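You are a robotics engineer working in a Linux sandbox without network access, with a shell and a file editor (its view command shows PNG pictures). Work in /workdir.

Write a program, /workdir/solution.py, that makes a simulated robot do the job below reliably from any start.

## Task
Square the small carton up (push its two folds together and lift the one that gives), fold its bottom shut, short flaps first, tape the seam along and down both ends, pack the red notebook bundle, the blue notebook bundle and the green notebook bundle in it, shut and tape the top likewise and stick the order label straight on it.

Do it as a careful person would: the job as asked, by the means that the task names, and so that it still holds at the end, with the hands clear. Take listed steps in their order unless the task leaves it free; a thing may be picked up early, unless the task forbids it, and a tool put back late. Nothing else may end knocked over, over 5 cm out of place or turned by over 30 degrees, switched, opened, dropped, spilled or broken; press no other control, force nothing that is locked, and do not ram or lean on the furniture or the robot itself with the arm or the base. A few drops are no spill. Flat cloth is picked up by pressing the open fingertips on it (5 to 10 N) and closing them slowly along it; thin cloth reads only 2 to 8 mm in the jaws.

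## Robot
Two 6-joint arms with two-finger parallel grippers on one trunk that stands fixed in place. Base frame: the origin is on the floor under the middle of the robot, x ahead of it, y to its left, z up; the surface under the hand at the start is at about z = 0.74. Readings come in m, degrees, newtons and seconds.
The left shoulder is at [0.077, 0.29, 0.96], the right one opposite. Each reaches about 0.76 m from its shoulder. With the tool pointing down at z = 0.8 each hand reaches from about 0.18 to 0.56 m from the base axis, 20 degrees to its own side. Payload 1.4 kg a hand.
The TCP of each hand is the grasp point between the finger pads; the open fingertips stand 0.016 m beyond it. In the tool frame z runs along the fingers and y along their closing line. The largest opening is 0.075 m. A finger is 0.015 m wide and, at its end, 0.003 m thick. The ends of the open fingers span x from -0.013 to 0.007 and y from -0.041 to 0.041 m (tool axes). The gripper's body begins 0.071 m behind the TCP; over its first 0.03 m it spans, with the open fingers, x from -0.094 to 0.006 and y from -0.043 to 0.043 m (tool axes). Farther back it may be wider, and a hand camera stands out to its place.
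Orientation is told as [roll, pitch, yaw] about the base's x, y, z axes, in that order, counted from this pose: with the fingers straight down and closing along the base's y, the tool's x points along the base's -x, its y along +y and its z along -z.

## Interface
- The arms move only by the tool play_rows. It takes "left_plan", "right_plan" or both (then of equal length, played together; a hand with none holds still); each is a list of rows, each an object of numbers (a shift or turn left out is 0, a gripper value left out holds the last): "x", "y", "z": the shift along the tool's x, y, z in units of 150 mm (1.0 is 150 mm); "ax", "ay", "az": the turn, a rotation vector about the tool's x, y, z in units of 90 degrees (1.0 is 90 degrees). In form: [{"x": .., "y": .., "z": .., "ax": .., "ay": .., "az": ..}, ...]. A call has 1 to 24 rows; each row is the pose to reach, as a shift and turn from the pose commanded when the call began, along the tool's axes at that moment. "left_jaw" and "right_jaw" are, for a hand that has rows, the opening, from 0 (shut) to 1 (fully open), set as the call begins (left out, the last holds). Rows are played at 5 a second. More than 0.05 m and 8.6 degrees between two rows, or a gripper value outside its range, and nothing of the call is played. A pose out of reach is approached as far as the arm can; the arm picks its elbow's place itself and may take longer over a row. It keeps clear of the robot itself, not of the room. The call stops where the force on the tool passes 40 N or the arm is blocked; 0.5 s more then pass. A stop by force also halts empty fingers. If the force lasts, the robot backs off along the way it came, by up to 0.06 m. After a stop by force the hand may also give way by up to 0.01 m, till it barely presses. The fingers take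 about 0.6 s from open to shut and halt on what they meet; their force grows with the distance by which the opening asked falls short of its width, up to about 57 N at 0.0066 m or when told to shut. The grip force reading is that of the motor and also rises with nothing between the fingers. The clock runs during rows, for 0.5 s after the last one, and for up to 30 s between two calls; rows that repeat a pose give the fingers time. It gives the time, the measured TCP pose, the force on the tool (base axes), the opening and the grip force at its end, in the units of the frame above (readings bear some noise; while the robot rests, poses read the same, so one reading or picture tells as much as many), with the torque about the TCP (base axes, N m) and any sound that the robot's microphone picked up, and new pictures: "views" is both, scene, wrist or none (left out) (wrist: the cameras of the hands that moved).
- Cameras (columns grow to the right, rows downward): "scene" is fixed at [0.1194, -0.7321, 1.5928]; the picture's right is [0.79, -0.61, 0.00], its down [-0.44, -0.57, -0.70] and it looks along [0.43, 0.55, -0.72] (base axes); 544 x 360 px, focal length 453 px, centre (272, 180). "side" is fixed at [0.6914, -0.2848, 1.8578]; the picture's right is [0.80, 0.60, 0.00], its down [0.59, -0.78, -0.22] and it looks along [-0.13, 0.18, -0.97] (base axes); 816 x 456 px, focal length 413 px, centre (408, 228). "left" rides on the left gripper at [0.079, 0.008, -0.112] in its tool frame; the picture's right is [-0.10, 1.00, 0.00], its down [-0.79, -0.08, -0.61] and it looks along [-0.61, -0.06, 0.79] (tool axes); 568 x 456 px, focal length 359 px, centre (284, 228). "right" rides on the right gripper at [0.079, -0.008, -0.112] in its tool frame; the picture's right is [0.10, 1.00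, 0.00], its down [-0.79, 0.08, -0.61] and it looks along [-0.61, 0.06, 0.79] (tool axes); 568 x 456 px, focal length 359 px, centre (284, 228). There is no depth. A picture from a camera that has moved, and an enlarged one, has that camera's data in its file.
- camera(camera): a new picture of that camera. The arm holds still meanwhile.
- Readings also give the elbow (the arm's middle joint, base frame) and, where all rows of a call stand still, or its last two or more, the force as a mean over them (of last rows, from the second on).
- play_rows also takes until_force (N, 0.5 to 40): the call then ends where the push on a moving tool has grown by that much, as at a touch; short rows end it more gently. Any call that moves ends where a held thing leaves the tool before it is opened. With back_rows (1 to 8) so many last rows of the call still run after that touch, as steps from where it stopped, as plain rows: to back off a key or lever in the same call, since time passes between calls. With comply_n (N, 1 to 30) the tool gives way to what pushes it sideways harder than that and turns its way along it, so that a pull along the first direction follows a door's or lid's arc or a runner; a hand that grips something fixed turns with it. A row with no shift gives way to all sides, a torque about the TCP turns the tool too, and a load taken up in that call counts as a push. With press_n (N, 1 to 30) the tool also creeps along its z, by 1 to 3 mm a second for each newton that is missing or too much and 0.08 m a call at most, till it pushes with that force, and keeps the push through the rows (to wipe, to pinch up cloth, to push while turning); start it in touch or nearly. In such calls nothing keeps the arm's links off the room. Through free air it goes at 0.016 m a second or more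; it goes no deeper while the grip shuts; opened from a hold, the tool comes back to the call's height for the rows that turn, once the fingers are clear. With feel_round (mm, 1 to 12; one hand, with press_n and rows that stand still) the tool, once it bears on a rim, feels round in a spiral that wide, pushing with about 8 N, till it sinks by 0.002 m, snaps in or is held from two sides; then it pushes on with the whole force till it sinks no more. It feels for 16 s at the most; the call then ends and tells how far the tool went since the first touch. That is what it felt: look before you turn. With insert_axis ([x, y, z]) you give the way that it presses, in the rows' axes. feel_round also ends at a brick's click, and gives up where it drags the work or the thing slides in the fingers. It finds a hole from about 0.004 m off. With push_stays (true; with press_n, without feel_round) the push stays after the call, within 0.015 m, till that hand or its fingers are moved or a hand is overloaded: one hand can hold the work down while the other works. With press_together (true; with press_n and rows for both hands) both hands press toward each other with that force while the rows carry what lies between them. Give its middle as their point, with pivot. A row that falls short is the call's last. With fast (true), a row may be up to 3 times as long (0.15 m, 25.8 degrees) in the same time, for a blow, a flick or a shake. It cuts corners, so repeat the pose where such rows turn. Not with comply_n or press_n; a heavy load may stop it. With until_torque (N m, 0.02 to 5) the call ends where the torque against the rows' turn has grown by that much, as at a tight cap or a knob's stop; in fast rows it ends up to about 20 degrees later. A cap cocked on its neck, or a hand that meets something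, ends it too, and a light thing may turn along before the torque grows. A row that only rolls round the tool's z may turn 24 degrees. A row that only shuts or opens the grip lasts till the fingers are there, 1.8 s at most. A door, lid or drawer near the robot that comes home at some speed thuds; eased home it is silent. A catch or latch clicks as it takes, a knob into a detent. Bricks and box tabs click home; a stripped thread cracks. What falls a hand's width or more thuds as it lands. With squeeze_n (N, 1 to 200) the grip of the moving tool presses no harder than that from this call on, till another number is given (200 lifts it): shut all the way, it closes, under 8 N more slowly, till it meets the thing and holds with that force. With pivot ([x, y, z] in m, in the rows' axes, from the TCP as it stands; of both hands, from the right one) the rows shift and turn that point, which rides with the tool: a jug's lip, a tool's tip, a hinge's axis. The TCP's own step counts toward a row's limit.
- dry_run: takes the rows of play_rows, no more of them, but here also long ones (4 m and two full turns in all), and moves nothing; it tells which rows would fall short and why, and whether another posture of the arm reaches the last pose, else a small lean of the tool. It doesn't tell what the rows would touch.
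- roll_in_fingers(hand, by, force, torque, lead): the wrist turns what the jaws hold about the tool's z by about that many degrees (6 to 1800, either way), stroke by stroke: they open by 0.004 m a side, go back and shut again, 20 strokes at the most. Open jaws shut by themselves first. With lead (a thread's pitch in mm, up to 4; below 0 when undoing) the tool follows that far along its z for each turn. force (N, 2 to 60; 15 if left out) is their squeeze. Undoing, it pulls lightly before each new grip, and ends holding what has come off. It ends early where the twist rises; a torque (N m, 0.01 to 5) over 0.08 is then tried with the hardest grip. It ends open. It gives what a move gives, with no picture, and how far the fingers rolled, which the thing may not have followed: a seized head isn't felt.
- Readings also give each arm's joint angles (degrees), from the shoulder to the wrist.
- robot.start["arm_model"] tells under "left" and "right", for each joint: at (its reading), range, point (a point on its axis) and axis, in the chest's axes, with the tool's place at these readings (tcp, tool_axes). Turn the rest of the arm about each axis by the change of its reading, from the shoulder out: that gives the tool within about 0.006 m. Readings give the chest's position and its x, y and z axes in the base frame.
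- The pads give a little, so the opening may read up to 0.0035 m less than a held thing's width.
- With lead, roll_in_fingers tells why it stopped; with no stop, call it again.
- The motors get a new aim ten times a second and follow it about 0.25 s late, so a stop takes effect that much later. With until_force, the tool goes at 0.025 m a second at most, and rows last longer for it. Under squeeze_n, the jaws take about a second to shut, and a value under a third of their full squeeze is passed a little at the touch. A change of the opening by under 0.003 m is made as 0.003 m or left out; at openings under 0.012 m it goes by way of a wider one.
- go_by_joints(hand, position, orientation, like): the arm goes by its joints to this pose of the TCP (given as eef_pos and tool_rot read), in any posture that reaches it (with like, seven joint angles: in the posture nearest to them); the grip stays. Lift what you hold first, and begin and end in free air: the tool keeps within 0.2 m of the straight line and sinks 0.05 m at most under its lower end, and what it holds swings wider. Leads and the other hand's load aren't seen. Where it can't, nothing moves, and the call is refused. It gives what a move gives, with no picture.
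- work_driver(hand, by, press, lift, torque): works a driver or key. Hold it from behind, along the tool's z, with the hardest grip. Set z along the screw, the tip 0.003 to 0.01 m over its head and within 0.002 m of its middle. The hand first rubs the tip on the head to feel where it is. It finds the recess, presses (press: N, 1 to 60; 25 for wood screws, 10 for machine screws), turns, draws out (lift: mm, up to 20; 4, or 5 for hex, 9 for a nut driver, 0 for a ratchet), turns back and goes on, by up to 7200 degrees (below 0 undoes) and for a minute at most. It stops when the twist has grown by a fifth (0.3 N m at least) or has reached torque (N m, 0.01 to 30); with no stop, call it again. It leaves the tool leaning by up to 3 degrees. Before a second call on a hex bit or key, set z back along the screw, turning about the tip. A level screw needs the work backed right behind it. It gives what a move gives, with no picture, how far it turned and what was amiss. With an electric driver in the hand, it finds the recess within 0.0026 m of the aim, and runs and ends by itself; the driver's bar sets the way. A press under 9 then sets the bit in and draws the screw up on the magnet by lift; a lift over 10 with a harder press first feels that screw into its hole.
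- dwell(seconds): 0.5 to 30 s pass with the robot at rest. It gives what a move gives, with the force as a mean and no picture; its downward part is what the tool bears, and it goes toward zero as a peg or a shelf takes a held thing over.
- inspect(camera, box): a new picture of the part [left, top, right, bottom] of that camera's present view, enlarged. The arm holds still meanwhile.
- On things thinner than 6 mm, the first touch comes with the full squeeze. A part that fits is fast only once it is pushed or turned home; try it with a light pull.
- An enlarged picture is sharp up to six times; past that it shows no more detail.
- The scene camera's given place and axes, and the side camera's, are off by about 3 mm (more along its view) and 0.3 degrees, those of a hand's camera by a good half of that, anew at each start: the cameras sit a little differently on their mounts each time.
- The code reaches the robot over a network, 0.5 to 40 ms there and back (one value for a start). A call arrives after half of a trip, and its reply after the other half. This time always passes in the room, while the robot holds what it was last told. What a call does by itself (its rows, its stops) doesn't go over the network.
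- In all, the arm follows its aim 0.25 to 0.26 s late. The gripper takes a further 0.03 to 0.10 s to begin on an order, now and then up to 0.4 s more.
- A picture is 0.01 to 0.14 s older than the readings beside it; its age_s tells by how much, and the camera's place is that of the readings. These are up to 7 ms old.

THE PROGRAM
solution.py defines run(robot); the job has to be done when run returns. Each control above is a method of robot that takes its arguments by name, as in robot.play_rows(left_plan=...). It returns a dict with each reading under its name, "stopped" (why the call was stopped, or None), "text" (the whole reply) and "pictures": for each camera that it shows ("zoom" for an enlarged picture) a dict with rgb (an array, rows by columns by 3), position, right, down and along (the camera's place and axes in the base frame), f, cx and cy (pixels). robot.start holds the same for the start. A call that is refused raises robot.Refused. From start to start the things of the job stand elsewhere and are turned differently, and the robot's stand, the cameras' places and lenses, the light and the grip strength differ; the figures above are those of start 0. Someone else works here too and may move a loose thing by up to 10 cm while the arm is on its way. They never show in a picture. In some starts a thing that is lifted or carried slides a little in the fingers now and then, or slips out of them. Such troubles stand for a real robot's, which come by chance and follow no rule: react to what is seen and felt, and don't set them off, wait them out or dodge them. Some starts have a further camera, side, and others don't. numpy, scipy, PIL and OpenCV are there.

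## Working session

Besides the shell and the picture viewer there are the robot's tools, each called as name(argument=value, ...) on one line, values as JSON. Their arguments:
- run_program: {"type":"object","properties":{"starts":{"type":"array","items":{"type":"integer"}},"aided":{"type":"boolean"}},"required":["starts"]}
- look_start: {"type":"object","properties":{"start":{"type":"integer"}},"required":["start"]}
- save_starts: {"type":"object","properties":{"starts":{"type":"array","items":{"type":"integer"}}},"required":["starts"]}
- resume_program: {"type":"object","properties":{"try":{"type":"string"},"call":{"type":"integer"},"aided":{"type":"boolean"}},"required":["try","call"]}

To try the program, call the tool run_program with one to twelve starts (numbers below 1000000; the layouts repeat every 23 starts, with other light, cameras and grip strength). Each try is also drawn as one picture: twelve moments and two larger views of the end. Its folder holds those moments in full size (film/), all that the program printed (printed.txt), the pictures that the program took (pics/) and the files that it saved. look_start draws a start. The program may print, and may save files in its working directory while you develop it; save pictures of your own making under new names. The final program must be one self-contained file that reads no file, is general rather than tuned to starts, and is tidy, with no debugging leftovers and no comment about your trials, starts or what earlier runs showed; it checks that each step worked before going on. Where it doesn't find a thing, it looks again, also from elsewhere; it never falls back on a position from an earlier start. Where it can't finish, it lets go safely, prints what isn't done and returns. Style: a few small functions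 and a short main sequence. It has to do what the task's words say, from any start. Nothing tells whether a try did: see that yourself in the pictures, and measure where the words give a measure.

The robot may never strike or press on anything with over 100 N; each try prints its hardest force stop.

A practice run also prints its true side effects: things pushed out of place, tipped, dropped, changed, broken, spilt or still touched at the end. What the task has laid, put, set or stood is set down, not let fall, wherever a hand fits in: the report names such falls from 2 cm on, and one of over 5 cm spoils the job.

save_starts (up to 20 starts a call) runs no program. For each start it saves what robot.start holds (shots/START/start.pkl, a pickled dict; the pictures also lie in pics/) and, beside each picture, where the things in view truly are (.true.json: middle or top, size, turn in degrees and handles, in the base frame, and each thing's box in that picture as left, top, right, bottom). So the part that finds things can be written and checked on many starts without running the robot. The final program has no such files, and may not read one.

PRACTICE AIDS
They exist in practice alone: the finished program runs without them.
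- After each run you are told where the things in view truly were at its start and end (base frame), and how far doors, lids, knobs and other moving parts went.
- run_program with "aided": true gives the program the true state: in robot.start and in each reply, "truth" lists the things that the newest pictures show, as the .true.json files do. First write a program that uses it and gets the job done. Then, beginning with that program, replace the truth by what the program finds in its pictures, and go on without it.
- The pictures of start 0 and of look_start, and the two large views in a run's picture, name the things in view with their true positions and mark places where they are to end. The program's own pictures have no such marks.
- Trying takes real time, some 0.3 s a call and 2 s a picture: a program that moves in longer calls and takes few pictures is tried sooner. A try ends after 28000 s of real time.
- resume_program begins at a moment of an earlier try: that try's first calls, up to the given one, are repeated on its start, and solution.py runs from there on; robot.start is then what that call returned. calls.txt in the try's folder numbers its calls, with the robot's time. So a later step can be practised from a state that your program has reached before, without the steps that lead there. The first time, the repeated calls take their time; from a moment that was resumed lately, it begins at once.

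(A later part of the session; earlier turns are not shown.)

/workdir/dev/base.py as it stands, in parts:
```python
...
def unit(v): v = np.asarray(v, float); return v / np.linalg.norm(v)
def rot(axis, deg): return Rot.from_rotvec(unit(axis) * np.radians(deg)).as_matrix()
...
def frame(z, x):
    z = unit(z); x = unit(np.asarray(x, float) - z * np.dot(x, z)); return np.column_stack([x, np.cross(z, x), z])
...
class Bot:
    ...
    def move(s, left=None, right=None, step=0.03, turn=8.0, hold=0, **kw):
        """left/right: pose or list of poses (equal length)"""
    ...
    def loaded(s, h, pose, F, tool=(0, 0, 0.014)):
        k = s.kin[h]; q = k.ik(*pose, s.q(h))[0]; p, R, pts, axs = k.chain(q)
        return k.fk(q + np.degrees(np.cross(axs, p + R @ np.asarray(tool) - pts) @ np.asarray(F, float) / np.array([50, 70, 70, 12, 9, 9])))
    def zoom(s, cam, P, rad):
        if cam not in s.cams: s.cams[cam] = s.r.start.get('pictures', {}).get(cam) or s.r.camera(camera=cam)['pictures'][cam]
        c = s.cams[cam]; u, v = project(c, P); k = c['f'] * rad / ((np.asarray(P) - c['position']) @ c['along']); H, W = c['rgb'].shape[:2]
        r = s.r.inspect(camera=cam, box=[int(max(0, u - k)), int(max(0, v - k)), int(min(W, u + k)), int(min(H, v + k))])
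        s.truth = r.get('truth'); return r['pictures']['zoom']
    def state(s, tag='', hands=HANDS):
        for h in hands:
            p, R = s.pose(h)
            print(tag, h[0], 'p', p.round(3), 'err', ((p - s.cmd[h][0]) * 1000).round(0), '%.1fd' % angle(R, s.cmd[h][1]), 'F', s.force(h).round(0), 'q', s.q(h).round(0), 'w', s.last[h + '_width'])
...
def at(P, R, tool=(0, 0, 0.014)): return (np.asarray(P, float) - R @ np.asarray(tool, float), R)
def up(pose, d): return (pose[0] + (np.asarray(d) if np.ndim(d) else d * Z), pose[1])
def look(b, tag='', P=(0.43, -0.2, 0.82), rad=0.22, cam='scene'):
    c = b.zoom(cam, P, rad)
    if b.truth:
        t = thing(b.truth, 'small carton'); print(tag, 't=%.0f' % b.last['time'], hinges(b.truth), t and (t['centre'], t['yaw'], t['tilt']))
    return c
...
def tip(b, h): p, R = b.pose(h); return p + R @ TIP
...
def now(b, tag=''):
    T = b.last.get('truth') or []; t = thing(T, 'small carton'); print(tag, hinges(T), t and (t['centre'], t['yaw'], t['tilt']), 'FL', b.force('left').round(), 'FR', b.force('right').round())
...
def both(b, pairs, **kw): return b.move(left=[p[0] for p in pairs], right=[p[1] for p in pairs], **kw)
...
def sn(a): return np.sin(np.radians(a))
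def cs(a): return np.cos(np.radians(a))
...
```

```bash
cd /workdir && cat dev/base.py
```

```text
import numpy as np, cv2, json, time, sys
from scipy.spatial.transform import Rotation as Rot
np.set_printoptions(precision=4, suppress=True, linewidth=160)
DOWN = np.diag([-1.0, 1.0, -1.0])
def rpy(r, p, y): return Rot.from_euler('xyz', [r, p, y], degrees=True).as_matrix() @ DOWN
def to_rpy(R): return Rot.from_matrix(R @ DOWN.T).as_euler('xyz', degrees=True)
def row(p0, R0, p, R):
    d = R0.T @ (np.asarray(p) - p0) / 0.15
    a = Rot.from_matrix(R0.T @ R).as_rotvec(degrees=True) / 90
    return dict(zip(('x', 'y', 'z', 'ax', 'ay', 'az'), map(float, (*d, *a))))
def unit(v): v = np.asarray(v, float); return v / np.linalg.norm(v)
def rot(axis, deg): return Rot.from_rotvec(unit(axis) * np.radians(deg)).as_matrix()
X, Y, Z = np.eye(3)
def frame(z, x):
    z = unit(z); x = unit(np.asarray(x, float) - z * np.dot(x, z)); return np.column_stack([x, np.cross(z, x), z])
def frame_y(z, y):
    z = unit(z); y = unit(np.asarray(y, float) - z * np.dot(y, z)); return np.column_stack([np.cross(y, z), y, z])
J = [0, 1, 3, 4, 5, 6]
def skew(a): return np.array([[0, -a[2], a[1]], [a[2], 0, -a[0]], [-a[1], a[0], 0]])
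class Kin:
    def __init__(s, start, hand):
        m = start['arm_model'][hand]; c = np.array(start['chest position'])
        s.q0 = np.array(m['at'])[J]; s.lim = np.array(m['range'])[J]
        s.pt = np.array(m['point'])[J] + c; s.ax = np.array([unit(a) for a in np.array(m['axis'])[J]])
        s.p0 = np.array(m['tcp']) + c; s.R0 = Rot.from_matrix(np.transpose(m['tool_axes'])).as_matrix()
        s.K = [skew(a) for a in s.ax]; s.K2 = [k @ k for k in s.K]
    def chain(s, q):
        R = np.eye(3); t = np.zeros(3); pts = []; axs = []
        for i, a in enumerate(np.radians(np.asarray(q) - s.q0)):
            pts.append(R @ s.pt[i] + t); axs.append(R @ s.ax[i])
            Ri = np.eye(3) + np.sin(a) * s.K[i] + (1 - np.cos(a)) * s.K2[i]
            t = t + R @ (s.pt[i] - Ri @ s.pt[i]); R = R @ Ri
        return R @ s.p0 + t, R @ s.R0, np.array(pts), np.array(axs)
    def fk(s, q): return s.chain(q)[:2]
    def ik(s, p, R, q=None, n=40):
        q = np.array(s.q0 if q is None else q, float)
        for _ in range(n):
            pc, Rc, pts, axs = s.chain(q)
            e = np.r_[p - pc, 0.2 * Rot.from_matrix(R @ Rc.T).as_rotvec()]
            if np.linalg.norm(e) < 1e-4: break
            Jm = np.vstack([np.cross(axs, pc - pts).T, 0.2 * axs.T])
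            dq = np.degrees(np.linalg.solve(Jm.T @ Jm + 1e-4 * np.eye(6), Jm.T @ e))
            q = np.clip(q + dq * min(1, 25 / np.abs(dq).max()), s.lim[:, 0], s.lim[:, 1])
        return q, np.linalg.norm(e)
    def near(s, p, R, q, w=0.02, n=40):
        """nearest reachable joints, the position first"""
        lo, hi = s.lim[:, 0] + 2, s.lim[:, 1] - 2; q = np.clip(q, lo, hi)
        for _ in range(n):
            pc, Rc, pts, axs = s.chain(q)
            e = np.r_[p - pc, w * Rot.from_matrix(R @ Rc.T).as_rotvec()]
            Jm = np.vstack([np.cross(axs, pc - pts).T, w * axs.T])
            for _ in range(3):
                dq = np.degrees(np.linalg.solve(Jm.T @ Jm + 1e-6 * np.eye(6), Jm.T @ e))
                stuck = ((q <= lo) & (dq < 0)) | ((q >= hi) & (dq > 0))
                if not stuck.any(): break
                Jm[:, stuck] = 0
            if np.abs(dq).max() < .02: break
            q = np.clip(q + dq * min(1, 12 / np.abs(dq).max()), lo, hi)
        return q
def project(c, P):
    d = np.asarray(P) - c['position']; w = d @ c['along']
    return np.stack([c['cx'] + c['f'] * (d @ c['right']) / w, c['cy'] + c['f'] * (d @ c['down']) / w], -1)
def ray(c, uv):
    uv = np.asarray(uv, float)
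    return np.asarray(c['along']) + (uv[..., :1] - c['cx']) / c['f'] * np.asarray(c['right']) + (uv[..., 1:] - c['cy']) / c['f'] * np.asarray(c['down'])
def on_plane(c, uv, z):
    d = ray(c, uv); return np.asarray(c['position']) + d * ((z - c['position'][2]) / d[..., 2:])
def slerp(Ra, Rb, t): return Ra @ Rot.from_rotvec(Rot.from_matrix(Ra.T @ Rb).as_rotvec() * t).as_matrix()
def angle(Ra, Rb): return np.degrees(Rot.from_matrix(Ra.T @ Rb).magnitude())
HANDS = ('left', 'right')
class Bot:
    def __init__(s, robot):
        s.r = robot; s.last = robot.start
        s.cmd = {h: s.pose(h) for h in HANDS}
        s.cams = {}; s.log = []
        if 'RESUME' in globals(): s.cmd = {h: (np.array(p), np.array(R)) for h, (p, R) in RESUME.items()}
        import pickle
        st = robot.start if 'arm_model' in robot.start else pickle.load(open('/workdir/shots/2/start.pkl', 'rb'))
        s.kin = {h: Kin(st, h) for h in HANDS}; s.truth = robot.start.get('truth')
    def pose(s, h): return np.array(s.last[h + '_eef_pos']), rpy(*s.last[h + '_tool_rot'])
    def q(s, h): return np.array(s.last[h + '_joint angles'])[J]
    def force(s, h): return np.array(s.last[h + '_force'])
    def took(s, r):
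        s.last = r
        for k in r:
            if not (k in ('stopped', 'text', 'time', 'truth', 'pictures') or k.startswith(('left_', 'right_', 'chest')) or 'joints allow' in k or 'stops so far' in k or 'stopped in' in k): print('  NOTE', k, r[k])
        if r['stopped']: print('  STOPPED', r['stopped'])
    def keep(s):
        import pickle
        if type(s.r).__name__ != 'Fake': pickle.dump(({k: v for k, v in s.last.items() if k != 'pictures'}, dict(s.cmd)), open('log.pkl', 'ab'))
    def jump(s, h, p, R, like=None):
        kw = {} if like is None else {'like': [float(v) for v in np.insert(like, 2, 0)]}
        s.took(s.r.go_by_joints(hand=h, position=[float(v) for v in p], orientation=[float(v) for v in to_rpy(R)], **kw))
        s.cmd[h] = s.pose(h) if s.last['stopped'] else (np.array(p, float), R)
        s.keep()
    def move(s, left=None, right=None, step=0.03, turn=8.0, hold=0, **kw):
        """left/right: pose or list of poses (equal length)"""
        ways = {h: (w if isinstance(w, list) else [w]) for h, w in zip(HANDS, (left, right)) if w is not None}
        rows = {h: [] for h in ways}; at = dict(s.cmd)
        for k in range(len(next(iter(ways.values())))):
            n = max(max(np.linalg.norm(w[k][0] - at[h][0]) / step, angle(w[k][1], at[h][1]) / turn) for h, w in ways.items())
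            n = max(1, int(np.ceil(n - 1e-6)))
            for h, w in ways.items():
                rows[h] += [(at[h][0] + (w[k][0] - at[h][0]) * i / n, slerp(at[h][1], w[k][1], i / n)) for i in range(1, n + 1)]
                at[h] = rows[h][-1]
        for h in rows: rows[h] += [rows[h][-1]] * hold
        N = len(rows[h])
        for h in rows:
            q = s.q(h)
            worst = (0, None)
            for i, w in enumerate(rows[h]):
                q = s.kin[h].near(*w, q); got = s.kin[h].fk(q); e, a = np.linalg.norm(got[0] - w[0]), angle(got[1], w[1])
                if e > 0.006 or a > 30: raise RuntimeError('unreachable %s %s %s q=%s e=%.3f a=%.0f' % (h, w[0], to_rpy(w[1]).round(), q.round(), e, a))
                if a > .2: rows[h][i] = got
                if a > worst[0]: worst = (a, w[0].round(3), q.round())
            if worst[0] > 3: print('  RELAXED %s %.0f' % (h, worst[0]), *worst[1:], file=sys.stderr if type(s.r).__name__ == 'Fake' else sys.stdout)
        for i in range(0, N, 24):
            s.took(s.r.play_rows(**{h + '_plan': [row(*s.cmd[h], *w) for w in rows[h][i:i + 24]] for h in rows}, **kw))
            for h in rows: s.cmd[h] = s.pose(h) if s.last['stopped'] else rows[h][i:i + 24][-1]
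            s.keep()
            if s.last['stopped']: return False
            for h in rows: s.log.append((h, s.cmd[h], s.pose(h), s.q(h), s.force(h), s.last[h + '_wrist_torque']))
        return True
    def joints(s, h, q, **kw):
        q0 = s.kin[h].ik(*s.cmd[h], s.q(h))[0]; n = int(np.abs(q - q0).max() / 6) + 1
        return s.move(**{h: [s.kin[h].fk(q0 + (q - q0) * i / n) for i in range(1, n + 1)]}, **kw)
    def jaw(s, h, width, **kw):
        return s.move(**{h: s.cmd[h], h + '_jaw': float(np.clip(width / 0.075, 0, 1))}, **kw)
    def settle(s, n=2, **goal):
        for _ in range(n):
            new = {}
            for h, (p, R) in goal.items():
                pm, Rm = s.pose(h)
                if np.linalg.norm(p - pm) > 0.0012 or angle(R, Rm) > 1: new[h] = (s.cmd[h][0] + (p - pm) * 0.8, slerp(np.eye(3), R @ Rm.T, .8) @ s.cmd[h][1])
            if not new: return
            s.move(**new)
    def loaded(s, h, pose, F, tool=(0, 0, 0.014)):
        k = s.kin[h]; q = k.ik(*pose, s.q(h))[0]; p, R, pts, axs = k.chain(q)
        return k.fk(q + np.degrees(np.cross(axs, p + R @ np.asarray(tool) - pts) @ np.asarray(F, float) / np.array([50, 70, 70, 12, 9, 9])))
    def zoom(s, cam, P, rad):
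        if cam not in s.cams: s.cams[cam] = s.r.start.get('pictures', {}).get(cam) or s.r.camera(camera=cam)['pictures'][cam]
        c = s.cams[cam]; u, v = project(c, P); k = c['f'] * rad / ((np.asarray(P) - c['position']) @ c['along']); H, W = c['rgb'].shape[:2]
        r = s.r.inspect(camera=cam, box=[int(max(0, u - k)), int(max(0, v - k)), int(min(W, u + k)), int(min(H, v + k))])
        s.truth = r.get('truth'); return r['pictures']['zoom']
    def state(s, tag='', hands=HANDS):
        for h in hands:
            p, R = s.pose(h)
            print(tag, h[0], 'p', p.round(3), 'err', ((p - s.cmd[h][0]) * 1000).round(0), '%.1fd' % angle(R, s.cmd[h][1]), 'F', s.force(h).round(0), 'q', s.q(h).round(0), 'w', s.last[h + '_width'])
def thing(T, name): return next((t for t in T if t['name'] == name), None)
def hinges(T): return ' '.join(''.join(w[0] if w != 'back' else 'k' for w in t['name'].split()[2:]) + '=%d' % t['now'] for t in sorted(T, key=lambda t: t['name']) if 'now' in t)
def at(P, R, tool=(0, 0, 0.014)): return (np.asarray(P, float) - R @ np.asarray(tool, float), R)
def up(pose, d): return (pose[0] + (np.asarray(d) if np.ndim(d) else d * Z), pose[1])
def look(b, tag='', P=(0.43, -0.2, 0.82), rad=0.22, cam='scene'):
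    c = b.zoom(cam, P, rad)
    if b.truth:
        t = thing(b.truth, 'small carton'); print(tag, 't=%.0f' % b.last['time'], hinges(b.truth), t and (t['centre'], t['yaw'], t['tilt']))
    return c
def hand_balls(w):
    B = []
    for s in (-1, 1):
        for x, z, r in ((0, .011, .003), (-.002, .002, .004), (.001, -.012, .005), (-.016, -.012, .005), (-.002, -.03, .008), (-.03, -.03, .008), (-.004, -.055, .011), (-.04, -.05, .011), (-.06, -.056, .011), (-.083, -.064, .011)):
            B.append((x, s * (w / 2 + r * .8), z, r))
        for x in (-.008, -.044, -.08): B.append((x, s * .028, -.083, .015))
    B += [(-.044, 0, -.11, .03), (-.044, 0, -.14, .03), (-.08, 0, -.105, .015), (.01, 0, -.124, .007), (.035, 0, -.124, .007), (.06, 0, -.124, .007), (.088, 0, -.124, .019)]
    return np.array(B)
def arm_balls(k, q, w):
    p, R, pts, axs = k.chain(q); B = hand_balls(w)
    out = [np.c_[p + B[:, :3] @ R.T, B[:, 3]]]
    for a, c, n, r in ((pts[4], pts[5], 2, .036), (pts[2], pts[3], 6, .04), (pts[1], pts[2], 4, .045)):
        out.append(np.c_[np.linspace(a, c, n + 1)[1:] if r > .044 else np.linspace(a, c, n), np.full(n, r)])
    return np.vstack(out)
def box_gap(B, box):
    c, R, half = box; d = np.abs((B[:, :3] - c) @ R) - half
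    return np.linalg.norm(np.maximum(d, 0), axis=1) + np.minimum(d.max(1), 0) - B[:, 3]
BODY = (np.array([.06, 0, .855]), np.eye(3), np.array([.12, .42, .04]))
def margin(k, q): return min((q - k.lim[:, 0]).min(), (k.lim[:, 1] - q).min())
def gun_grasp(s, tau, a=-0.205, deep=0.005):
    """tool pose in the gun frame (a,b,n)"""
    z = np.array([np.sin(np.radians(tau)), 0, -np.cos(np.radians(tau))]); return np.array([a, 0.0435, 0]) + deep * z, frame_y(z, s * Y)
def gun_pose(P, d, lean):
    """roller at P, travelling along d, handle leaning ahead by lean"""
    c, s = np.cos(np.radians(lean)), np.sin(np.radians(lean)); a = -Z * c - d * s; b = -d * c + Z * s
    return np.asarray(P, float), np.column_stack([a, b, np.cross(a, b)])
def mul(A, B): return A[0] + A[1] @ B[0], A[1] @ B[1]
def inv(A): return -A[1].T @ A[0], A[1].T
def ik_any(k, p, R):
    best = None
    for q4, q5, q6 in ((30, 90, 0), (0, 90, 90), (0, 90, -90), (30, 30, 60), (30, 150, -60), (30, 30, -60), (30, 150, 60)):
        q, e = k.ik(p, R, [0, 30, 90, q4, q5, q6])
        if best is None or e < best[1]: best = (q, e)
        if e < 1e-3: break
    return best
def gun_true(T):
    g = thing(T, 'red tape gun'); R = rot(Z, g['yaw']); return np.array(g['handles'][0]) - R @ [-0.23, 0.0435, 0], R
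def gunlook(b, tag, P, rad=0.2, cam='side'):
    if cam in HANDS: b.truth = b.r.camera(camera=cam).get('truth')
    else: b.zoom(cam, P, rad)
    g = thing(b.truth, 'red tape gun'); print(tag, g and {k: v for k, v in g.items() if k not in ('box', 'name')}, [t['name'] for t in b.truth if 'tape' in t['name']])
TIP = np.array([0, 0, 0.014])
def tip(b, h): p, R = b.pose(h); return p + R @ TIP
def span(b): return np.linalg.norm(tip(b, 'left') - tip(b, 'right'))
def now(b, tag=''):
    T = b.last.get('truth') or []; t = thing(T, 'small carton'); print(tag, hinges(T), t and (t['centre'], t['yaw'], t['tilt']), 'FL', b.force('left').round(), 'FR', b.force('right').round())
def squeeze(b, A, C, RL, RR, F, down=0):
    d = unit(C - A); return b.loaded('left', at(A, RL), F * d - down * Z), b.loaded('right', at(C, RR), -F * d - down * Z)
def both(b, pairs, **kw): return b.move(left=[p[0] for p in pairs], right=[p[1] for p in pairs], **kw)
def reach(b, h, T, dz=.05):
    b.move(**{h: up(T, dz)}); b.settle(**{h: up(T, dz)}); b.move(**{h: up(b.cmd[h], -dz)}); b.settle(**{h: T})
def gun_at(x, y, yaw): R = rot(Z, yaw); return np.array([x, y, 0.769]) - R @ [-0.23, 0.0435, 0], R
def gun_cmd(b, G, g, F=(0, 0, 0), h='right'): return b.loaded(h, b.loaded(h, mul(G, g), (0, 0, 4.0), mul(inv(g), (np.array([-.12, .05, 0]), np.eye(3)))[0]), F, inv(g)[0])
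def sn(a): return np.sin(np.radians(a))
def cs(a): return np.cos(np.radians(a))
def on_flap(H, n, a, r, off=.005): return H + r * (cs(a) * Z - sn(a) * n) + off * (sn(a) * Z + cs(a) * n), -(sn(a) * Z + cs(a) * n)
GUN = np.array([(0, 0, n, .014) for n in (-.016, .016)] + [(-.03, .018, 0, .028), (-.103, .063, 0, .056)] + [(a, .0435, 0, .018) for a in (-.17, -.2, -.23, -.255, -.278)])
def gun_balls(G): return np.c_[G[0] + GUN[:, :3] @ G[1].T, GUN[:, 3]]
def ball_gap(A, B): return (np.linalg.norm(A[:, None, :3] - B[None, :, :3], axis=2) - A[:, None, 3] - B[None, :, 3]).min()
```

```bash
cd /workdir && for f in dev/mk.py dev/fake.py dev/off.py dev/stage.py dev/sq.py dev/turn.py dev/short.py dev/long.py dev/long2.py dev/tapehead.py last.sh; do echo "#### $f"; cat $f; done; tail -60 solution.py | cut -c1-260 | tail -45
```

```text
#### dev/mk.py
"""mk.py [try call] < body : writes solution.py, runs the kinematic check"""
import sys,glob,pickle,os,subprocess
def entries(d):
    f=open(glob.glob(d+'/**/log.pkl',recursive=True)[0],'rb')
    while True:
        try: yield pickle.load(f)
        except EOFError: return
if __name__=='__main__':
    head=''; env=dict(os.environ); st=os.environ.get('START','2')
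    if len(sys.argv)>1:
        d=glob.glob('/workdir/runs/'+sys.argv[1]+'*')[0]; st=d.split('start')[1]
        L=[l.split() for l in open(d+'/calls.txt') if l[0].isdigit()]
        n=sys.argv[2] if len(sys.argv)>2 else L[-1][0]; t=float(next(l[1] for l in L if l[0]==n))
        r,cmd=[e for e in entries(d) if e[0]['time']<=t+.06][-1]
        pickle.dump((r,cmd),open('/tmp/from.pkl','wb')); env['FROM']='1'
        head='RESUME = %r\n'%{h:(p.tolist(),R.tolist()) for h,(p,R) in cmd.items()}; print('resume',os.path.basename(d),n,t,r['time'])
    open('/workdir/solution.py','w').write(head+open('/workdir/dev/base.py').read()+sys.stdin.read())
    subprocess.run(['python3','/workdir/dev/fake.py',str(int(st)%23)]+(['v'] if os.environ.get('V') else []),env=env)
#### dev/fake.py
"""kinematic stand-in: python3 dev/fake.py [start]"""
import sys,runpy; sys.path.insert(0,'/workdir/dev')
from off import *
class Fake:
    class Refused(Exception): pass
    def __init__(s,i):
        s.start=start(i); T={}
        for f in glob.glob(f'/workdir/shots/{i}/pics/*.true.json'):
            for t in json.load(open(f))['things']: T[(t['name'],str(t.get('centre')))]=t
        s.start['truth']=list(T.values())
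        if not thing(s.start['truth'],'red tape gun'): s.start['truth'].append(dict(name='red tape gun',centre=[.469,-.566,.769],yaw=10,tilt=0,handles=[[.38,-.599,.769]]))
        s.k={h:Kin(s.start,h) for h in HANDS}; s.q={h:s.k[h].q0 for h in HANDS}; s.c={h:s.k[h].fk(s.q[h]) for h in HANDS}; s.w={h:0.075 for h in HANDS}
        if os.environ.get('FROM'):
            r,cmd=pickle.load(open('/tmp/from.pkl','rb')); s.start.update({k:v for k,v in r.items() if k!='truth'})
            s.q={h:np.array(r[h+'_joint angles'])[J] for h in HANDS}; s.c=dict(cmd)
    def rep(s):
        r={k:v for k,v in s.start.items() if k!='arm_model'}
        for h in HANDS:
            r[h+'_eef_pos']=list(s.c[h][0]); r[h+'_tool_rot']=list(to_rpy(s.c[h][1])); r[h+'_joint angles']=list(np.insert(s.q[h],2,0)); r[h+'_width']=s.w[h]
        r['pictures']=dict(r['pictures'],zoom=r['pictures']['scene'])
        return r
    def play_rows(s,**kw):
        for h in HANDS:
            p0,R0=s.c[h]
            if h+'_jaw' in kw: s.w[h]=kw[h+'_jaw']*0.075
            for w in kw.get(h+'_plan',[]):
                p=p0+R0@np.array([w.get(k,0) for k in 'xyz'])*0.15; R=R0@Rot.from_rotvec([w.get('a'+k,0)*np.pi/2 for k in 'xyz']).as_matrix()
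                s.q[h],e=s.k[h].ik(p,R,s.q[h]); s.c[h]=(p,R)
                assert e<0.002,(h,p,s.q[h],e)
        return s.rep()
    def go_by_joints(s,hand,position,orientation,like=None):
        p,R=np.array(position),rpy(*orientation); s.q[hand],e=s.k[hand].ik(p,R,s.q[hand] if like is None else np.array(like)[J],100); s.c[hand]=(p,R)
        assert e<0.002,(hand,p,s.q[hand],e); return s.rep()
    def camera(s,**k): return s.rep()
    inspect=dwell=dry_run=camera
if __name__=='__main__':
    import io,contextlib,traceback
    try:
        with contextlib.redirect_stdout(io.StringIO()) if len(sys.argv)<3 else contextlib.nullcontext(): runpy.run_path('/workdir/solution.py')['run'](Fake(int(sys.argv[1]) if len(sys.argv)>1 else 2))
        print('fake ok')
    except Exception as e:
        print('FAKE FAIL',e,[(f.lineno,f.line[:70]) for f in traceback.extract_tb(e.__traceback__) if 'solution' in f.filename][:2])
#### dev/off.py
import sys; sys.path.insert(0,'/workdir/dev')
from base import *
from PIL import Image
import glob, pickle, os
def load(f):
    c=json.load(open(f[:-4]+'.json')); c={k:(np.array(v) if isinstance(v,list) else v) for k,v in c.items()}
    c['rgb']=np.array(Image.open(f).convert('RGB')); return c
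def rectify(c,o,ex,ey,xr,yr,res=0.0004,grid=0.02):
    xs=np.arange(*xr,res); ys=np.arange(*yr,res)
    P=np.asarray(o)+xs[None,:,None]*ex+ys[:,None,None]*ey
    uv=project(c,P).astype(np.float32); im=cv2.remap(c['rgb'],uv[...,0],uv[...,1],cv2.INTER_CUBIC)
    if grid:
        ov=im.copy()
        for g in np.arange(np.ceil(xr[0]/grid),xr[1]/grid):
            i=int(round((g*grid-xr[0])/res)); cv2.line(ov,(i,0),(i,len(ys)),(0,255,255) if g else (255,0,0),1); cv2.putText(im,'%d'%round(g*grid*1000),(i-8,12),0,0.35,(0,0,255)); cv2.putText(ov,'%d'%round(g*grid*1000),(i-8,12),0,0.35,(0,0,255))
        for g in np.arange(np.ceil(yr[0]/grid),yr[1]/grid):
            i=int(round((g*grid-yr[0])/res)); cv2.line(ov,(0,i),(len(xs),i),(0,255,255) if g else (255,0,0),1); cv2.putText(im,'%d'%round(g*grid*1000),(0,i),0,0.35,(0,0,255)); cv2.putText(ov,'%d'%round(g*grid*1000),(0,i),0,0.35,(0,0,255))
        im=cv2.addWeighted(im,0.6,ov,0.4,0)
    return im
def show(ims,cols=3,out='/tmp/m.png'):
    h=max(i.shape[0] for i in ims); w=max(i.shape[1] for i in ims); cols=min(cols,len(ims))
    m=np.zeros((h*((len(ims)+cols-1)//cols),w*cols,3),np.uint8)
    for k,i in enumerate(ims): m[k//cols*h:k//cols*h+i.shape[0],k%cols*w:k%cols*w+i.shape[1]]=i if i.ndim==3 else i[...,None]
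    Image.fromarray(m).save(out)
def start(i): return pickle.load(open(f'/workdir/shots/{i}/start.pkl','rb'))
#### dev/stage.py
def stage(b):
    h = 'right'; g = gun_grasp(1, 20, a=-0.2, deep=0.003); G = gun_at(0.38, -0.599, 10); T = mul(G, g); G2 = gun_at(.29, -.68, 25)
    B = (np.array([.307, .012, .815]), rpy(0, 0, 7)); B2 = (np.array([.33, .26, .815]), rpy(0, 0, 0))
    b.move(right=up(T, 0.2), left=up(B, .12))
    reach(b, h, T); b.jaw(h, 0, hold=3)
    b.move(right=[gun_cmd(b, w, g) for w in (up(G, .04), up(G2, .04))] + [mul(G2, g)]); b.jaw(h, .075, hold=2); b.move(right=up(mul(G2, g), .16))
    h = 'left'; reach(b, h, B); b.jaw(h, 0, hold=3, views='wrist'); b.move(left=up(B, .14), hold=3); b.state('bundle', [h])
    b.move(left=[up(B2, .14), up(B2, .02)]); b.state('bundle', [h]); b.move(left=B2, step=.01); b.jaw(h, .075, hold=2); b.move(left=up(B2, .15))
#### dev/sq.py
def run(robot):
    b = Bot(robot); t = thing(b.truth, "small carton"); stage(b); Q = rot(Z, t['yaw'] + 90); u = Q[:, 1]; c = np.array([*t['centre'][:2], .74])
    RL = Q @ rpy(-32, 0, 0); RR = Q @ rpy(45, 0, -20)
    L = at(c + .122 * u, RL); R = at(c - .29 * u, RR)
    b.move(left=up(L, 0.11), right=up(R, 0.12), left_jaw=0, right_jaw=0)
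    b.move(left=up(L, 0.02), right=up(R, 0.02))
    b.move(left=up(L, -0.010), right=up(R, -0.010), step=0.01)
    zl, zr = tip(b, 'left')[2], tip(b, 'right')[2]; print(zl, zr)
    look(b, P=c - .08 * u, cam='side')
    g = at(c - .283 * u + (zr - .74 + .004) * Z, RR); b.move(right=g, step=0.01); b.settle(3, right=g)
    b.move(right=up(b.cmd['right'], .034 * u), step=0.005); A, C = tip(b, 'left'), tip(b, 'right')
    both(b, [squeeze(b, A, C, RL, RR, 7)], step=.006, turn=3); D0 = span(b); A, C = tip(b, 'left'), tip(b, 'right'); print('D0', D0, A, C)
    if D0 < .37 and type(robot).__name__ != 'Fake': return
    for F in (9, 14, 18, 21, 24):
        both(b, [squeeze(b, A, C + .04 * Z + .002 * u, RL, RR, F)], step=.006, turn=3); now(b, 'F%d %.4f' % (F, span(b) - D0))
        if span(b) < D0 - .015: break
    def tube(c, Q, phi, lift, F, tl=52):
        u = Q[:, 1]; A = c + .113 * u + (zl - .74 + lift) * Z; d = -u * (.22 + .16 * np.cos(np.radians(phi))) + Z * .16 * np.sin(np.radians(phi))
        return squeeze(b, A, A + d + unit(d) * (D0 - .38), Q @ rpy(-tl, 0, 0), Q @ rpy(45, 0, -20), F)
    def phi(): return np.degrees(np.arccos(np.clip(((span(b) - D0 + .38) ** 2 - .074) / .0704, -1, 1)))
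    both(b, [tube(c, Q, 45, 0, 11, 32), tube(c, Q, 65, .012, 9, 32)], step=.01, turn=3); now(b, '65 %.0f' % phi()); look(b, P=c)
    c = np.array([.43, -.22, .74]); Q = np.eye(3)
    both(b, [tube(c, Q, 85, .012, 8)], step=.015, turn=3); now(b, '85 %.0f' % phi())
    both(b, [tube(c, Q, a, .0, 8) for a in (100, 112)], step=.01, turn=3); now(b, '112 %.0f' % phi()); look(b, P=c)
    for a, F in ((100, 4), (92, 1), (86, 0)): both(b, [tube(c, Q, a, .0, F)], step=.01, turn=3); now(b, '%d %.0f' % (a, phi()))
    b.move(left=up(b.cmd['left'], (0, .03, .03)), right=up(b.cmd['right'], (0, -.03, .03)), step=.01); look(b, P=c); look(b, P=c, cam='side')
#### dev/turn.py
def run(robot):
    b = Bot(robot); c = np.array([.43, -.24, .85]); look(b, P=c, cam='side')
    half = np.array([0.004, .115, 0])
    def held(x, z, th, F, gap=0, down=0):
        H = np.array([x, -.249, z]); d = half + gap * Y
        return squeeze(b, H + d, H - d, rot(Y, th) @ rpy(-35, 0, 0), rot(Y, th) @ rpy(35, 0, 0), F, down)
    both(b, [held(.40, .90, -40, 0, .06), held(.394, .835, -68, 0, .03)]); b.state('near')
    both(b, [held(.394, .835, -68, 0), held(.394, .835, -68, 6)], step=.008); b.state('sq'); now(b); look(b, P=c)
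    def arc(a): s, k = np.sin(np.radians(a)), np.cos(np.radians(a)); return -.166 * k + .095 * s, .74 + .166 * s + .095 * k
    both(b, [held(.394 - a / 65 * .02, arc(a)[1] + .005, -68 + a * .85, 6) for a in range(5, 36, 10)], step=.012, turn=4); now(b, '35'); look(b, P=c)
    both(b, [held(.394 - a / 65 * .02, arc(a)[1] + .005, -68 + a * .85, 6) for a in range(45, 66, 10)], step=.012, turn=4); now(b, '65'); look(b, P=c)
    both(b, [held(.374 + arc(a)[0] - arc(65)[0], arc(a)[1], -13 + (a - 65) * .2, 6, down=2) for a in range(70, 91, 5)], step=.012, turn=4); now(b, '90'); b.state(); look(b, P=c)
    x, z = .374 + arc(90)[0] - arc(65)[0], arc(90)[1]
    both(b, [held(x, z, -8, 0), held(x, z, -8, 0, .04)], step=.008); look(b, P=c); look(b, P=c, cam='side')
    print([(t['name'], t['centre']) for t in b.truth if 'wall' in t['name']])
#### dev/short.py
def run(robot):
    b = Bot(robot); c = np.array([.381, -.105, .928]); P = (.4, -.12, .93); u = rot(Z, 0) @ Y
    def fl(a, F, r=.06, t=45):
        out = []
        for h, s in (('left', 1), ('right', -1)):
            p, d = on_flap(c + s * .107 * u, s * u, a, r); out.append(b.loaded(h, at(p, frame(-Z * cs(t) - s * u * sn(t), s * u)), F * d))
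        return out
    both(b, [fl(-25, 0)]); both(b, [fl(0, 0)], step=.01); now(b)
    for a in (15, 30, 50, 70, 90, 115):
        both(b, [fl(a - 10, 2), fl(a, 2)], step=.01); now(b, a)
        if a in (30, 115): b.zoom('side', P, .2); b.state()
    both(b, [[up(p, .1) for p in fl(80, 0)]]); now(b); look(b, P=P, cam='side', rad=.2)
#### dev/long.py
def run(robot):
    b = Bot(robot); c = np.array([.389, -.114, .932]); P = (.4, -.12, .93); u = Y; w = X
    def ori(s, p, t): return rot(u, p) @ frame(-Z * cs(t) - s * u * sn(t), s * u)
    def st(p, jaw, r, a, z, F, tl=55, tr=55):
        return [b.loaded(h, at(c + (.078 - a) * w + s * (.107 - r) * u + z * Z + rot(u, p) @ w * jaw / 2, ori(s, p, t)), -F * Z) for h, s, t in (('left', 1, tl), ('right', -1, tr))]
    both(b, [st(-25, .075, .045, .03, .085, 0, 45, 45), st(-25, .075, .04, .02, .05, 0)], step=.02)
    both(b, [st(-25, .075, .045, .02, -.003, 4), st(-35, .075, .045, .014, 0, 4)], step=.01); now(b, 'down')
    for p, jaw, r, t in ((-40, .05, .04, 57), (-50, .03, .035, 62), (-55, .012, .025, 72)):
        both(b, [st(p, jaw, r, .008, 0, 3, t)], step=.005, turn=4, left_jaw=jaw / .075, right_jaw=jaw / .075); now(b, p)
    b.move(left=st(-55, .004, .025, .008, .003, 4, 72)[0], right=st(-50, .03, .035, .012, 0, 2)[1], left_jaw=0, right_jaw=.4); now(b, 'pinch')
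    b.move(right=st(-45, .03, -.04, .014, 0, 0)[1], step=.015); now(b, 'out'); b.zoom('side', P, .2)
    def fr(a, F, p=-35, t=25): q, d = on_flap(c - .08 * w - .03 * u, -w, a, .062); return b.loaded('right', at(q, ori(-1, p, t)), F * d)
    b.move(right=[up(fr(-25, 0), -.12 * u), fr(-25, 0)], right_jaw=0)
    for a in (20, 50, 90):
        b.move(right=[fr(a - 20, 4), fr(a - 10, 4), fr(a, 4 if a < 90 else 10)], step=.01); now(b, a)
    b.zoom('side', P, .2); b.state()
    b.move(left=st(-50, .03, .025, .012, 0, 2, 72)[0], left_jaw=.4); b.move(left=st(-45, .03, -.04, .014, 0, 0, 72)[0], step=.015); now(b, 'out')
    def bk(a, F, jaw=.075, r=.06): q, d = on_flap(c + .08 * w + .07 * u, w, a, r); return b.loaded('left', at(q - w * jaw / 2, ori(1, 0, 53)), F * d)
    b.move(left=[up(bk(0, 0), .07 * u + .03 * Z), up(bk(0, 0), .005)], left_jaw=1); now(b); b.zoom('side', P, .2)
    b.move(left=[bk(a, 4) for a in (20, 35, 50, 65)], step=.01); now(b)
    b.move(left=[bk(78, 4, .045), bk(90, 14, .045)], step=.01, left_jaw=.6); now(b)
    b.move(right=up(fr(90, 0), (0, -.12, .06))); now(b); b.state(); b.zoom('side', P, .2)
#### dev/long2.py
def run(robot):
    b = Bot(robot); c = np.array([.38, -.114, .932]); P = (.4, -.12, .93); u = Y; w = X
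    def ori(s, p, t): return rot(u, p) @ frame(-Z * cs(t) - s * u * sn(t), s * u)
    def st(p, jaw, r, a, z, F, tl=55, tr=55):
        return [b.loaded(h, at(c + (.078 - a) * w + s * (.107 - r) * u + z * Z + rot(u, p) @ w * jaw / 2, ori(s, p, t)), -F * Z) for h, s, t in (('left', 1, tl), ('right', -1, tr))]
    L0 = b.cmd['left']
    def fr(x, z, H, D, y=.02):
        q = c + x * w + y * u + z * Z; return b.loaded('left', L0, -H * w, L0[1].T @ (c + y * u - L0[0])), b.loaded('right', at(q, ori(-1, -35, 25)), H * w - D * Z)
    b.move(right=[fr(-.11, .065, 0, 0, -.15)[1], fr(-.11, .065, 0, 0)[1]], right_jaw=0)
    for k in ((-.07, .067, 2, 0), (-.035, .065, 3, 2), (-.005, .048, 2.5, 3), (-.008, .025, 1, 4), (-.02, 0, 0, 10)):
        both(b, [fr(*k)], step=.01); now(b, k)
    b.zoom('side', P, .2); b.state()
    b.move(left=st(-50, .03, .025, .012, 0, 2, 72)[0], left_jaw=.4); b.move(left=st(-45, .03, -.04, .014, 0, 0, 72)[0], step=.015); now(b, 'out')
    def bk(a, F, jaw=.075, r=.06): q, d = on_flap(c + .08 * w + .075 * u, w, a, r); return b.loaded('left', at(q - w * jaw / 2, ori(1, 0, 56)), F * d)
    b.move(left=[up(bk(0, 0), .07 * u + .03 * Z), up(bk(0, 0), .005)], left_jaw=1); now(b); b.zoom('side', P, .2)
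    b.move(left=[bk(a, 4, r=.07) for a in (20, 35, 50, 65)], step=.01); now(b)
    b.move(left=[bk(78, 4, .045), bk(90, 14, .045)], step=.01, left_jaw=.6); now(b)
    b.move(right=[fr(-.03, .04, 0, 0)[1], fr(-.03, .06, 0, 0, -.15)[1]]); now(b); b.state(); b.zoom('side', P, .2)
#### dev/tapehead.py
def gun_fit(t, G):
    from scipy.optimize import least_squares
    def mk(x): return G[0] + x[:3], Rot.from_rotvec(x[3:]).as_matrix() @ G[1]
    def res(x):
        p, R = mk(x); a = R[:, 0]
        return np.r_[(p + R @ [-.137, .06, 0] - t['centre']) * 1e3, (p + R @ [-.23, .0435, 0] - t['handles'][0]) * 1e3, np.degrees(np.arccos(R[2, 2])) - t['tilt'], 57 * (a[1] * cs(t['yaw']) - a[0] * sn(t['yaw'])), x[3:] * 2]
    return mk(least_squares(res, np.zeros(6)).x)
def run(robot):
    b = Bot(robot); h = 'right'; g = gun_grasp(-1, 20, a=-0.19, deep=0.003)
    c = np.array([.385, -.111, .934]); u = rot(Z, 3) @ Y; off = np.array([.022, 0, 0]); L0 = b.cmd['left']; Q = rot(Z, 3)
    def W(s, z, lean, H=0, D=0): return gun_cmd(b, gun_pose(c + off + s * u + z * Z, u, lean), g, H * u - D * Z)
    def rep(tag, cam='scene'):
        G = mul(b.pose(h), inv(g)); b.truth = robot.camera(camera='scene')['truth']; t = thing(b.truth, 'red tape gun'); T = gun_fit(t, G) if t else G
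        print(tag, 'read', ((G[0] - c - off) @ Q).round(3), 'true', ((T[0] - c) @ Q).round(3), 'n', (T[1][:, 2] @ Q).round(2), 'lean %.0f' % np.degrees(np.arctan2(T[1][2, 1], -T[1][2, 0])), b.force(h), thing(b.truth, 'small carton')['centre'], [t for t in b.truth if 'tape' in t['name'] and 'gun' not in t['name']])
        if cam: b.zoom(cam, G[0] - off, 0.1)
#### last.sh
#!/bin/bash
# montage of the last N pictures of the last run: last.sh cols width N [pattern]
d=$(ls -d runs/* | sort -V | tail -1); python3 mont.py 2>/dev/null /tmp/m.png ${1:-3} ${2:-544} $(ls $d/pics/*.png | sort -V | grep -v '/000_' | grep -E "${4:-zoom}" | tail -${3:-3})
def gunlook(b, tag, P, rad=0.2, cam='side'):
    if cam in HANDS: b.truth = b.r.camera(camera=cam).get('truth')
    else: b.zoom(cam, P, rad)
    g = thing(b.truth, 'red tape gun'); print(tag, g and {k: v for k, v in g.items() if k not in ('box', 'name')}, [t['name'] for t in b.truth if 'tape' in t['name']])
TIP = np.array([0, 0, 0.014])
def tip(b, h): p, R = b.pose(h); return p + R @ TIP
def span(b): return np.linalg.norm(tip(b, 'left') - tip(b, 'right'))
def now(b, tag=''):
    T = b.last.get('truth') or []; t = thing(T, 'small carton'); print(tag, hinges(T), t and (t['centre'], t['yaw'], t['tilt']), 'FL', b.force('left').round(), 'FR', b.force('right').round())
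def squeeze(b, A, C, RL, RR, F, down=0):
    d = unit(C - A); return b.loaded('left', at(A, RL), F * d - down * Z), b.loaded('right', at(C, RR), -F * d - down * Z)
def both(b, pairs, **kw): return b.move(left=[p[0] for p in pairs], right=[p[1] for p in pairs], **kw)
def reach(b, h, T, dz=.05):
    b.move(**{h: up(T, dz)}); b.settle(**{h: up(T, dz)}); b.move(**{h: up(b.cmd[h], -dz)}); b.settle(**{h: T})
def gun_at(x, y, yaw): R = rot(Z, yaw); return np.array([x, y, 0.769]) - R @ [-0.23, 0.0435, 0], R
def gun_cmd(b, G, g, F=(0, 0, 0), h='right'): return b.loaded(h, b.loaded(h, mul(G, g), (0, 0, 4.0), mul(inv(g), (np.array([-.12, .05, 0]), np.eye(3)))[0]), F, inv(g)[0])
def sn(a): return np.sin(np.radians(a))
def cs(a): return np.cos(np.radians(a))
def on_flap(H, n, a, r, off=.005): return H + r * (cs(a) * Z - sn(a) * n) + off * (sn(a) * Z + cs(a) * n), -(sn(a) * Z + cs(a) * n)
def gun_fit(t, G):
    from scipy.optimize import least_squares
    def mk(x): return G[0] + x[:3], Rot.from_rotvec(x[3:]).as_matrix() @ G[1]
    def res(x):
        p, R = mk(x); a = R[:, 0]
        return np.r_[(p + R @ [-.137, .06, 0] - t['centre']) * 1e3, (p + R @ [-.23, .0435, 0] - t['handles'][0]) * 1e3, np.degrees(np.arccos(R[2, 2])) - t['tilt'], 57 * (a[1] * cs(t['yaw']) - a[0] * sn(t['yaw'])), x[3:] * 2]
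    return mk(least_squares(res, np.zeros(6)).x)
def run(robot):
    b = Bot(robot); h = 'right'; g = gun_grasp(-1, 20, a=-0.19, deep=0.003)
    c = np.array([.385, -.111, .934]); u = rot(Z, 3) @ Y; off = np.array([.022, 0, 0]); L0 = b.cmd['left']; Q = rot(Z, 3)
    def W(s, z, lean, H=0, D=0): return gun_cmd(b, gun_pose(c + off + s * u + z * Z, u, lean), g, H * u - D * Z)
    def rep(tag, cam='scene'):
        G = mul(b.pose(h), inv(g)); b.truth = robot.camera(camera='scene')['truth']; t = thing(b.truth, 'red tape gun'); T = gun_fit(t, G) if t else G
        print(tag, 'read', ((G[0] - c - off) @ Q).round(3), 'true', ((T[0] - c) @ Q).round(3), 'n', (T[1][:, 2] @ Q).round(2), 'lean %.0f' % np.degrees(np.arctan2(T[1][2, 1], -T[1][2, 0])), b.force(h), thing(b.truth, 'small carton')['centre'], [t for t in b.tr
        if cam: b.zoom(cam, G[0] - off, 0.1)
    c = c + .028 * u; off = np.array([.014, 0, 0])
    R = frame(-Z * cs(75) - u * sn(75), u)
    def W(s, z, lean, H=0, D=0): return gun_cmd(b, gun_pose(c + off + s * u + z * Z, rot(Z, np.clip((lean - 25) * .3, 0, 10)) @ u, lean), g, H * u - D * Z)
    b.move(left=[at(c + .2 * u + .03 * Z, R), (np.array([.5, .36, 1.0]), rpy(0, -30, 0))])
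    b.move(right=[W(s, .015, l, 0, D) for s, l, D in ((.06, 0, 5), (.075, 15, 5), (.08, 20, 5))], step=.01, turn=5); rep('end', 0)
    for s, z, l in ((.09, .025, 30), (.11, .025, 45), (.135, .02, 58), (.14, -.01, 58), (.135, -.035, 58), (.135, -.055, 58), (.118, -.055, 58), (.108, -.055, 58), (.125, -.06, 50), (.13, -.06, 38), (.135, -.06, 25)):
        b.move(right=W(s, z, l), step=.01, turn=4); hd = b.last.get('heard', ''); rep((s, z, l), 'side' if (s, z) in ((.135, .02), (.135, -.055), (.108, -.055)) else 0)
        if 'snap' in hd: break
    b.move(right=W(.2, -.03, 20), step=.01, turn=4); rep('away', 0)
    b.move(right=[W(.17, .08, 10), W(0, .08, 10)], step=.02, turn=4)
    b.move(left=(np.array([.39, .14, .90]), rpy(0, 0, -90) @ rot(Y, -30)), views='wrist')
```

View /workdir/start0/pics/000_scene.png

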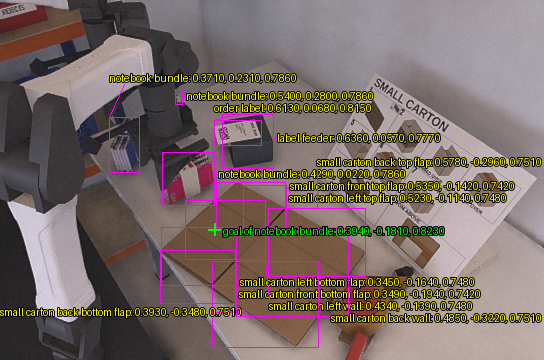

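View /workdir/start0/pics/000_side.png

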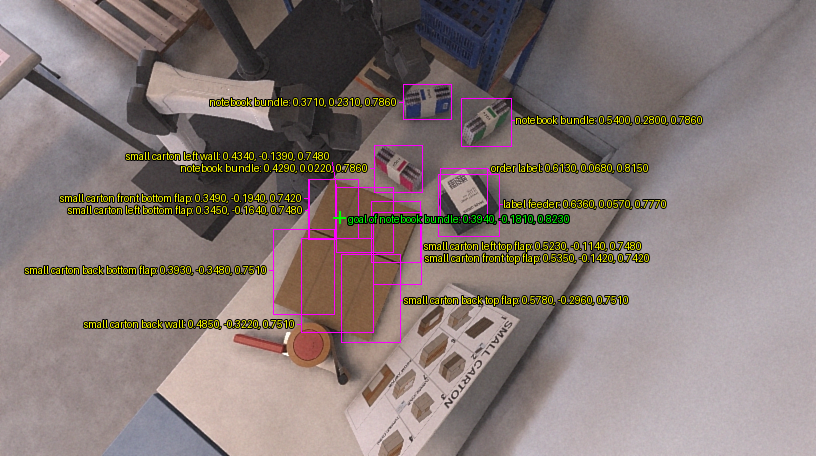

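```bash
cd /workdir && ls runs/040_start2 && sed -n '/^def run/,$p' runs/040_start2/solution.py 2>/dev/null | cut -c1-240; sed -n '/^    def rep/,$p' runs/042_start2/solution.py 2>/dev/null | tail -n +5 | cut -c1-240;  sed -n '/^    def rep/,$p' runs/043_start2/solution.py 2>/dev/null | tail -n +5| cut -c1-240; cat runs/040_start2/printed.txt | cut -c1-200 | tail -12
```

```text
calls.txt
film
film.png
log.pkl
pics
printed.txt
solution.py
def run(robot):
    b = Bot(robot); h = 'right'; g = gun_grasp(-1, 20, a=-0.19, deep=0.003); G = gun_at(.29, -.68, 25); T = mul(G, g)
    b.move(right=[(np.array([.33, -.45, 1.0]), rpy(0, 0, -20)), up(mul(G, gun_grasp(1, 20, -.2)), .2)], right_jaw=1); gunlook(b, 'gun', None, cam=h)
    if type(robot).__name__ != 'Fake' and thing(b.truth, 'red tape gun'): G = gun_true(b.truth); T = mul(G, g)
    b.joints(h, ik_any(b.kin[h], *up(T, .15))[0]); reach(b, h, T); b.jaw(h, 0, hold=3); b.state('shut', [h])
    b.move(right=gun_cmd(b, up(G, .2), g))
    c = np.array([.385, -.111, .934]); u = rot(Z, 3) @ Y
    b.move(right=gun_cmd(b, gun_pose(c - .17 * u - .05 * Z, u, 0), g), views='both'); b.state('ready', [h]); b.zoom('scene', c - .15 * u, .15); b.zoom('side', c - .15 * u, .15)
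    b.move(right=W(-.14, -.05, 0)); rep('ready', 0)
    b.move(right=[W(-.12, -.05, 0), W(-.116, -.05, 0, 6)], step=.006, turn=3); rep('press', 0)
    b.move(right=[W(-.116, z, 0, 6, -2) for z in (-.04, -.03, -.02, -.01)]); rep('up')
    b.move(right=[W(-.12, 0, 0, 2, -1), W(-.12, .04, 0), W(-.09, .04, 25)], step=.01, turn=4); rep('above')
    b.move(right=[W(-.09, .015, 25), W(-.09, .015, 25, 0, 8)], step=.01, turn=4); rep('top', 0)
    b.move(right=[W(s, .015, 25, 2.5, 8) for s in (-.08, -.07, -.06, -.05, -.04, -.03)], step=.01, turn=4); rep('roll')
    c = c + .026 * u
    def Lh(H): return b.loaded('left', up(L0, .026 * u), -H * u)
    b.move(right=[W(-.095, .03, 10), W(-.095, .015, 10), W(-.095, .015, 10, 0, 8)], left=[Lh(0)] * 3, step=.01, turn=4); rep('top', 0)
    b.move(right=[W(s, .015, 5, 4, 8) for s in (-.08, -.07, -.06, -.05, -.04, -.03)], left=[Lh(2)] * 6, step=.01, turn=4); rep('roll')
    b.move(right=[W(s, .015, -5, 4, 8) for s in (-.02, -.01, 0, .01, .02)], left=[Lh(2)] * 5, step=.01, turn=4); rep('roll2')
    R = frame(-Z * cs(75) - u * sn(75), u); p = tip(b, 'left')
    b.move(left=[at(p + .01 * Z, frame(-Z * cs(56) - u * sn(56), u)), at(c + .15 * u + .02 * Z, R)]); now(b, 'left off'); rep('off')
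    b.move(left=[at(c + .14 * u - .03 * Z, R), at(c + .113 * u - .03 * Z, R)], step=.01, left_jaw=1); now(b); b.zoom('side', c, .2)
gun {'centre': [0.366, -0.627, 0.769], 'size': [0.307, 0.125, 0.058], 'yaw': 24.0, 'tilt': 0, 'foot_top_z': [0.74, 0.798], 'handles': [[0.288, -0.68, 0.769]]} ['red tape gun']
shut r p [ 0.326 -0.664  0.766] err [-0. -3.  7.] 1.4d F [-1.  3.  1.] q [-66.  53.  85.  43.  70.  90.] w 0.0217
ready r p [ 0.398 -0.323  1.073] err [ -8.   2. -33.] 7.5d F [ 2. -2. -2.] q [ -9. -32. 132.  11.  79.  -4.] w 0.0217
```

```bash
cd /workdir && cat > /tmp/b.py <<'E'
def run(robot):
    b = Bot(robot); c0 = np.array([.385, -.111, .934]); u0 = rot(Z, 3) @ Y; w0 = rot(Z, 3) @ X
    piv = c0 + .075 * u0; pl = tip(b, 'left'); print(pl)
    def st(a, F, gap=0):
        Q = rot(Z, a); u, w = Q @ u0, Q @ w0
        RL = frame(-Z * cs(56) - u * sn(56), u); RR = frame(-Z * cs(50) + unit(w + .5 * u * (1 - a / 52)) * sn(50), Z)
        return b.loaded('left', at(pl, RL), -9 * Z), b.loaded('right', at(piv - .165 * u - (.083 + gap) * w - .04 * Z, RR), F * w)
    b.move(right=[up(st(0, 0, .03)[1], (0, -.08, .08)), st(0, 0, .02)[1]])
    for a in (20, 40, 55):
        both(b, [st(k, 2) for k in (a - 15, a - 10, a - 5, a)], step=.01); now(b, a)
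    b.state(); b.zoom('side', c0, .2)
    b.move(right=up(st(52, 0, .06)[1], .03)); look(b, P=c0)
    print([(t['name'], t['centre']) for t in b.truth if 'wall' in t['name']])
E
cat /tmp/b.py | python3 dev/mk.py 039 116
```

```text
fake ok
resume 039_start2 116 191.7 191.7  RELAXED right 23 [ 0.257 -0.32   0.992] [   3.  -78.  157.   48.   87. -116.]
```

```bash
cd /workdir && sed -i 's/RR = frame(-Z \* cs(50) + unit(w + .5 \* u \* (1 - a \/ 52)) \* sn(50), Z)/RR = frame(-Z * cs(30) + w * sn(30), -u)/' /tmp/b.py && cat /tmp/b.py | python3 dev/mk.py 039 116
```

```text
fake ok
resume 039_start2 116 191.7 191.7
```

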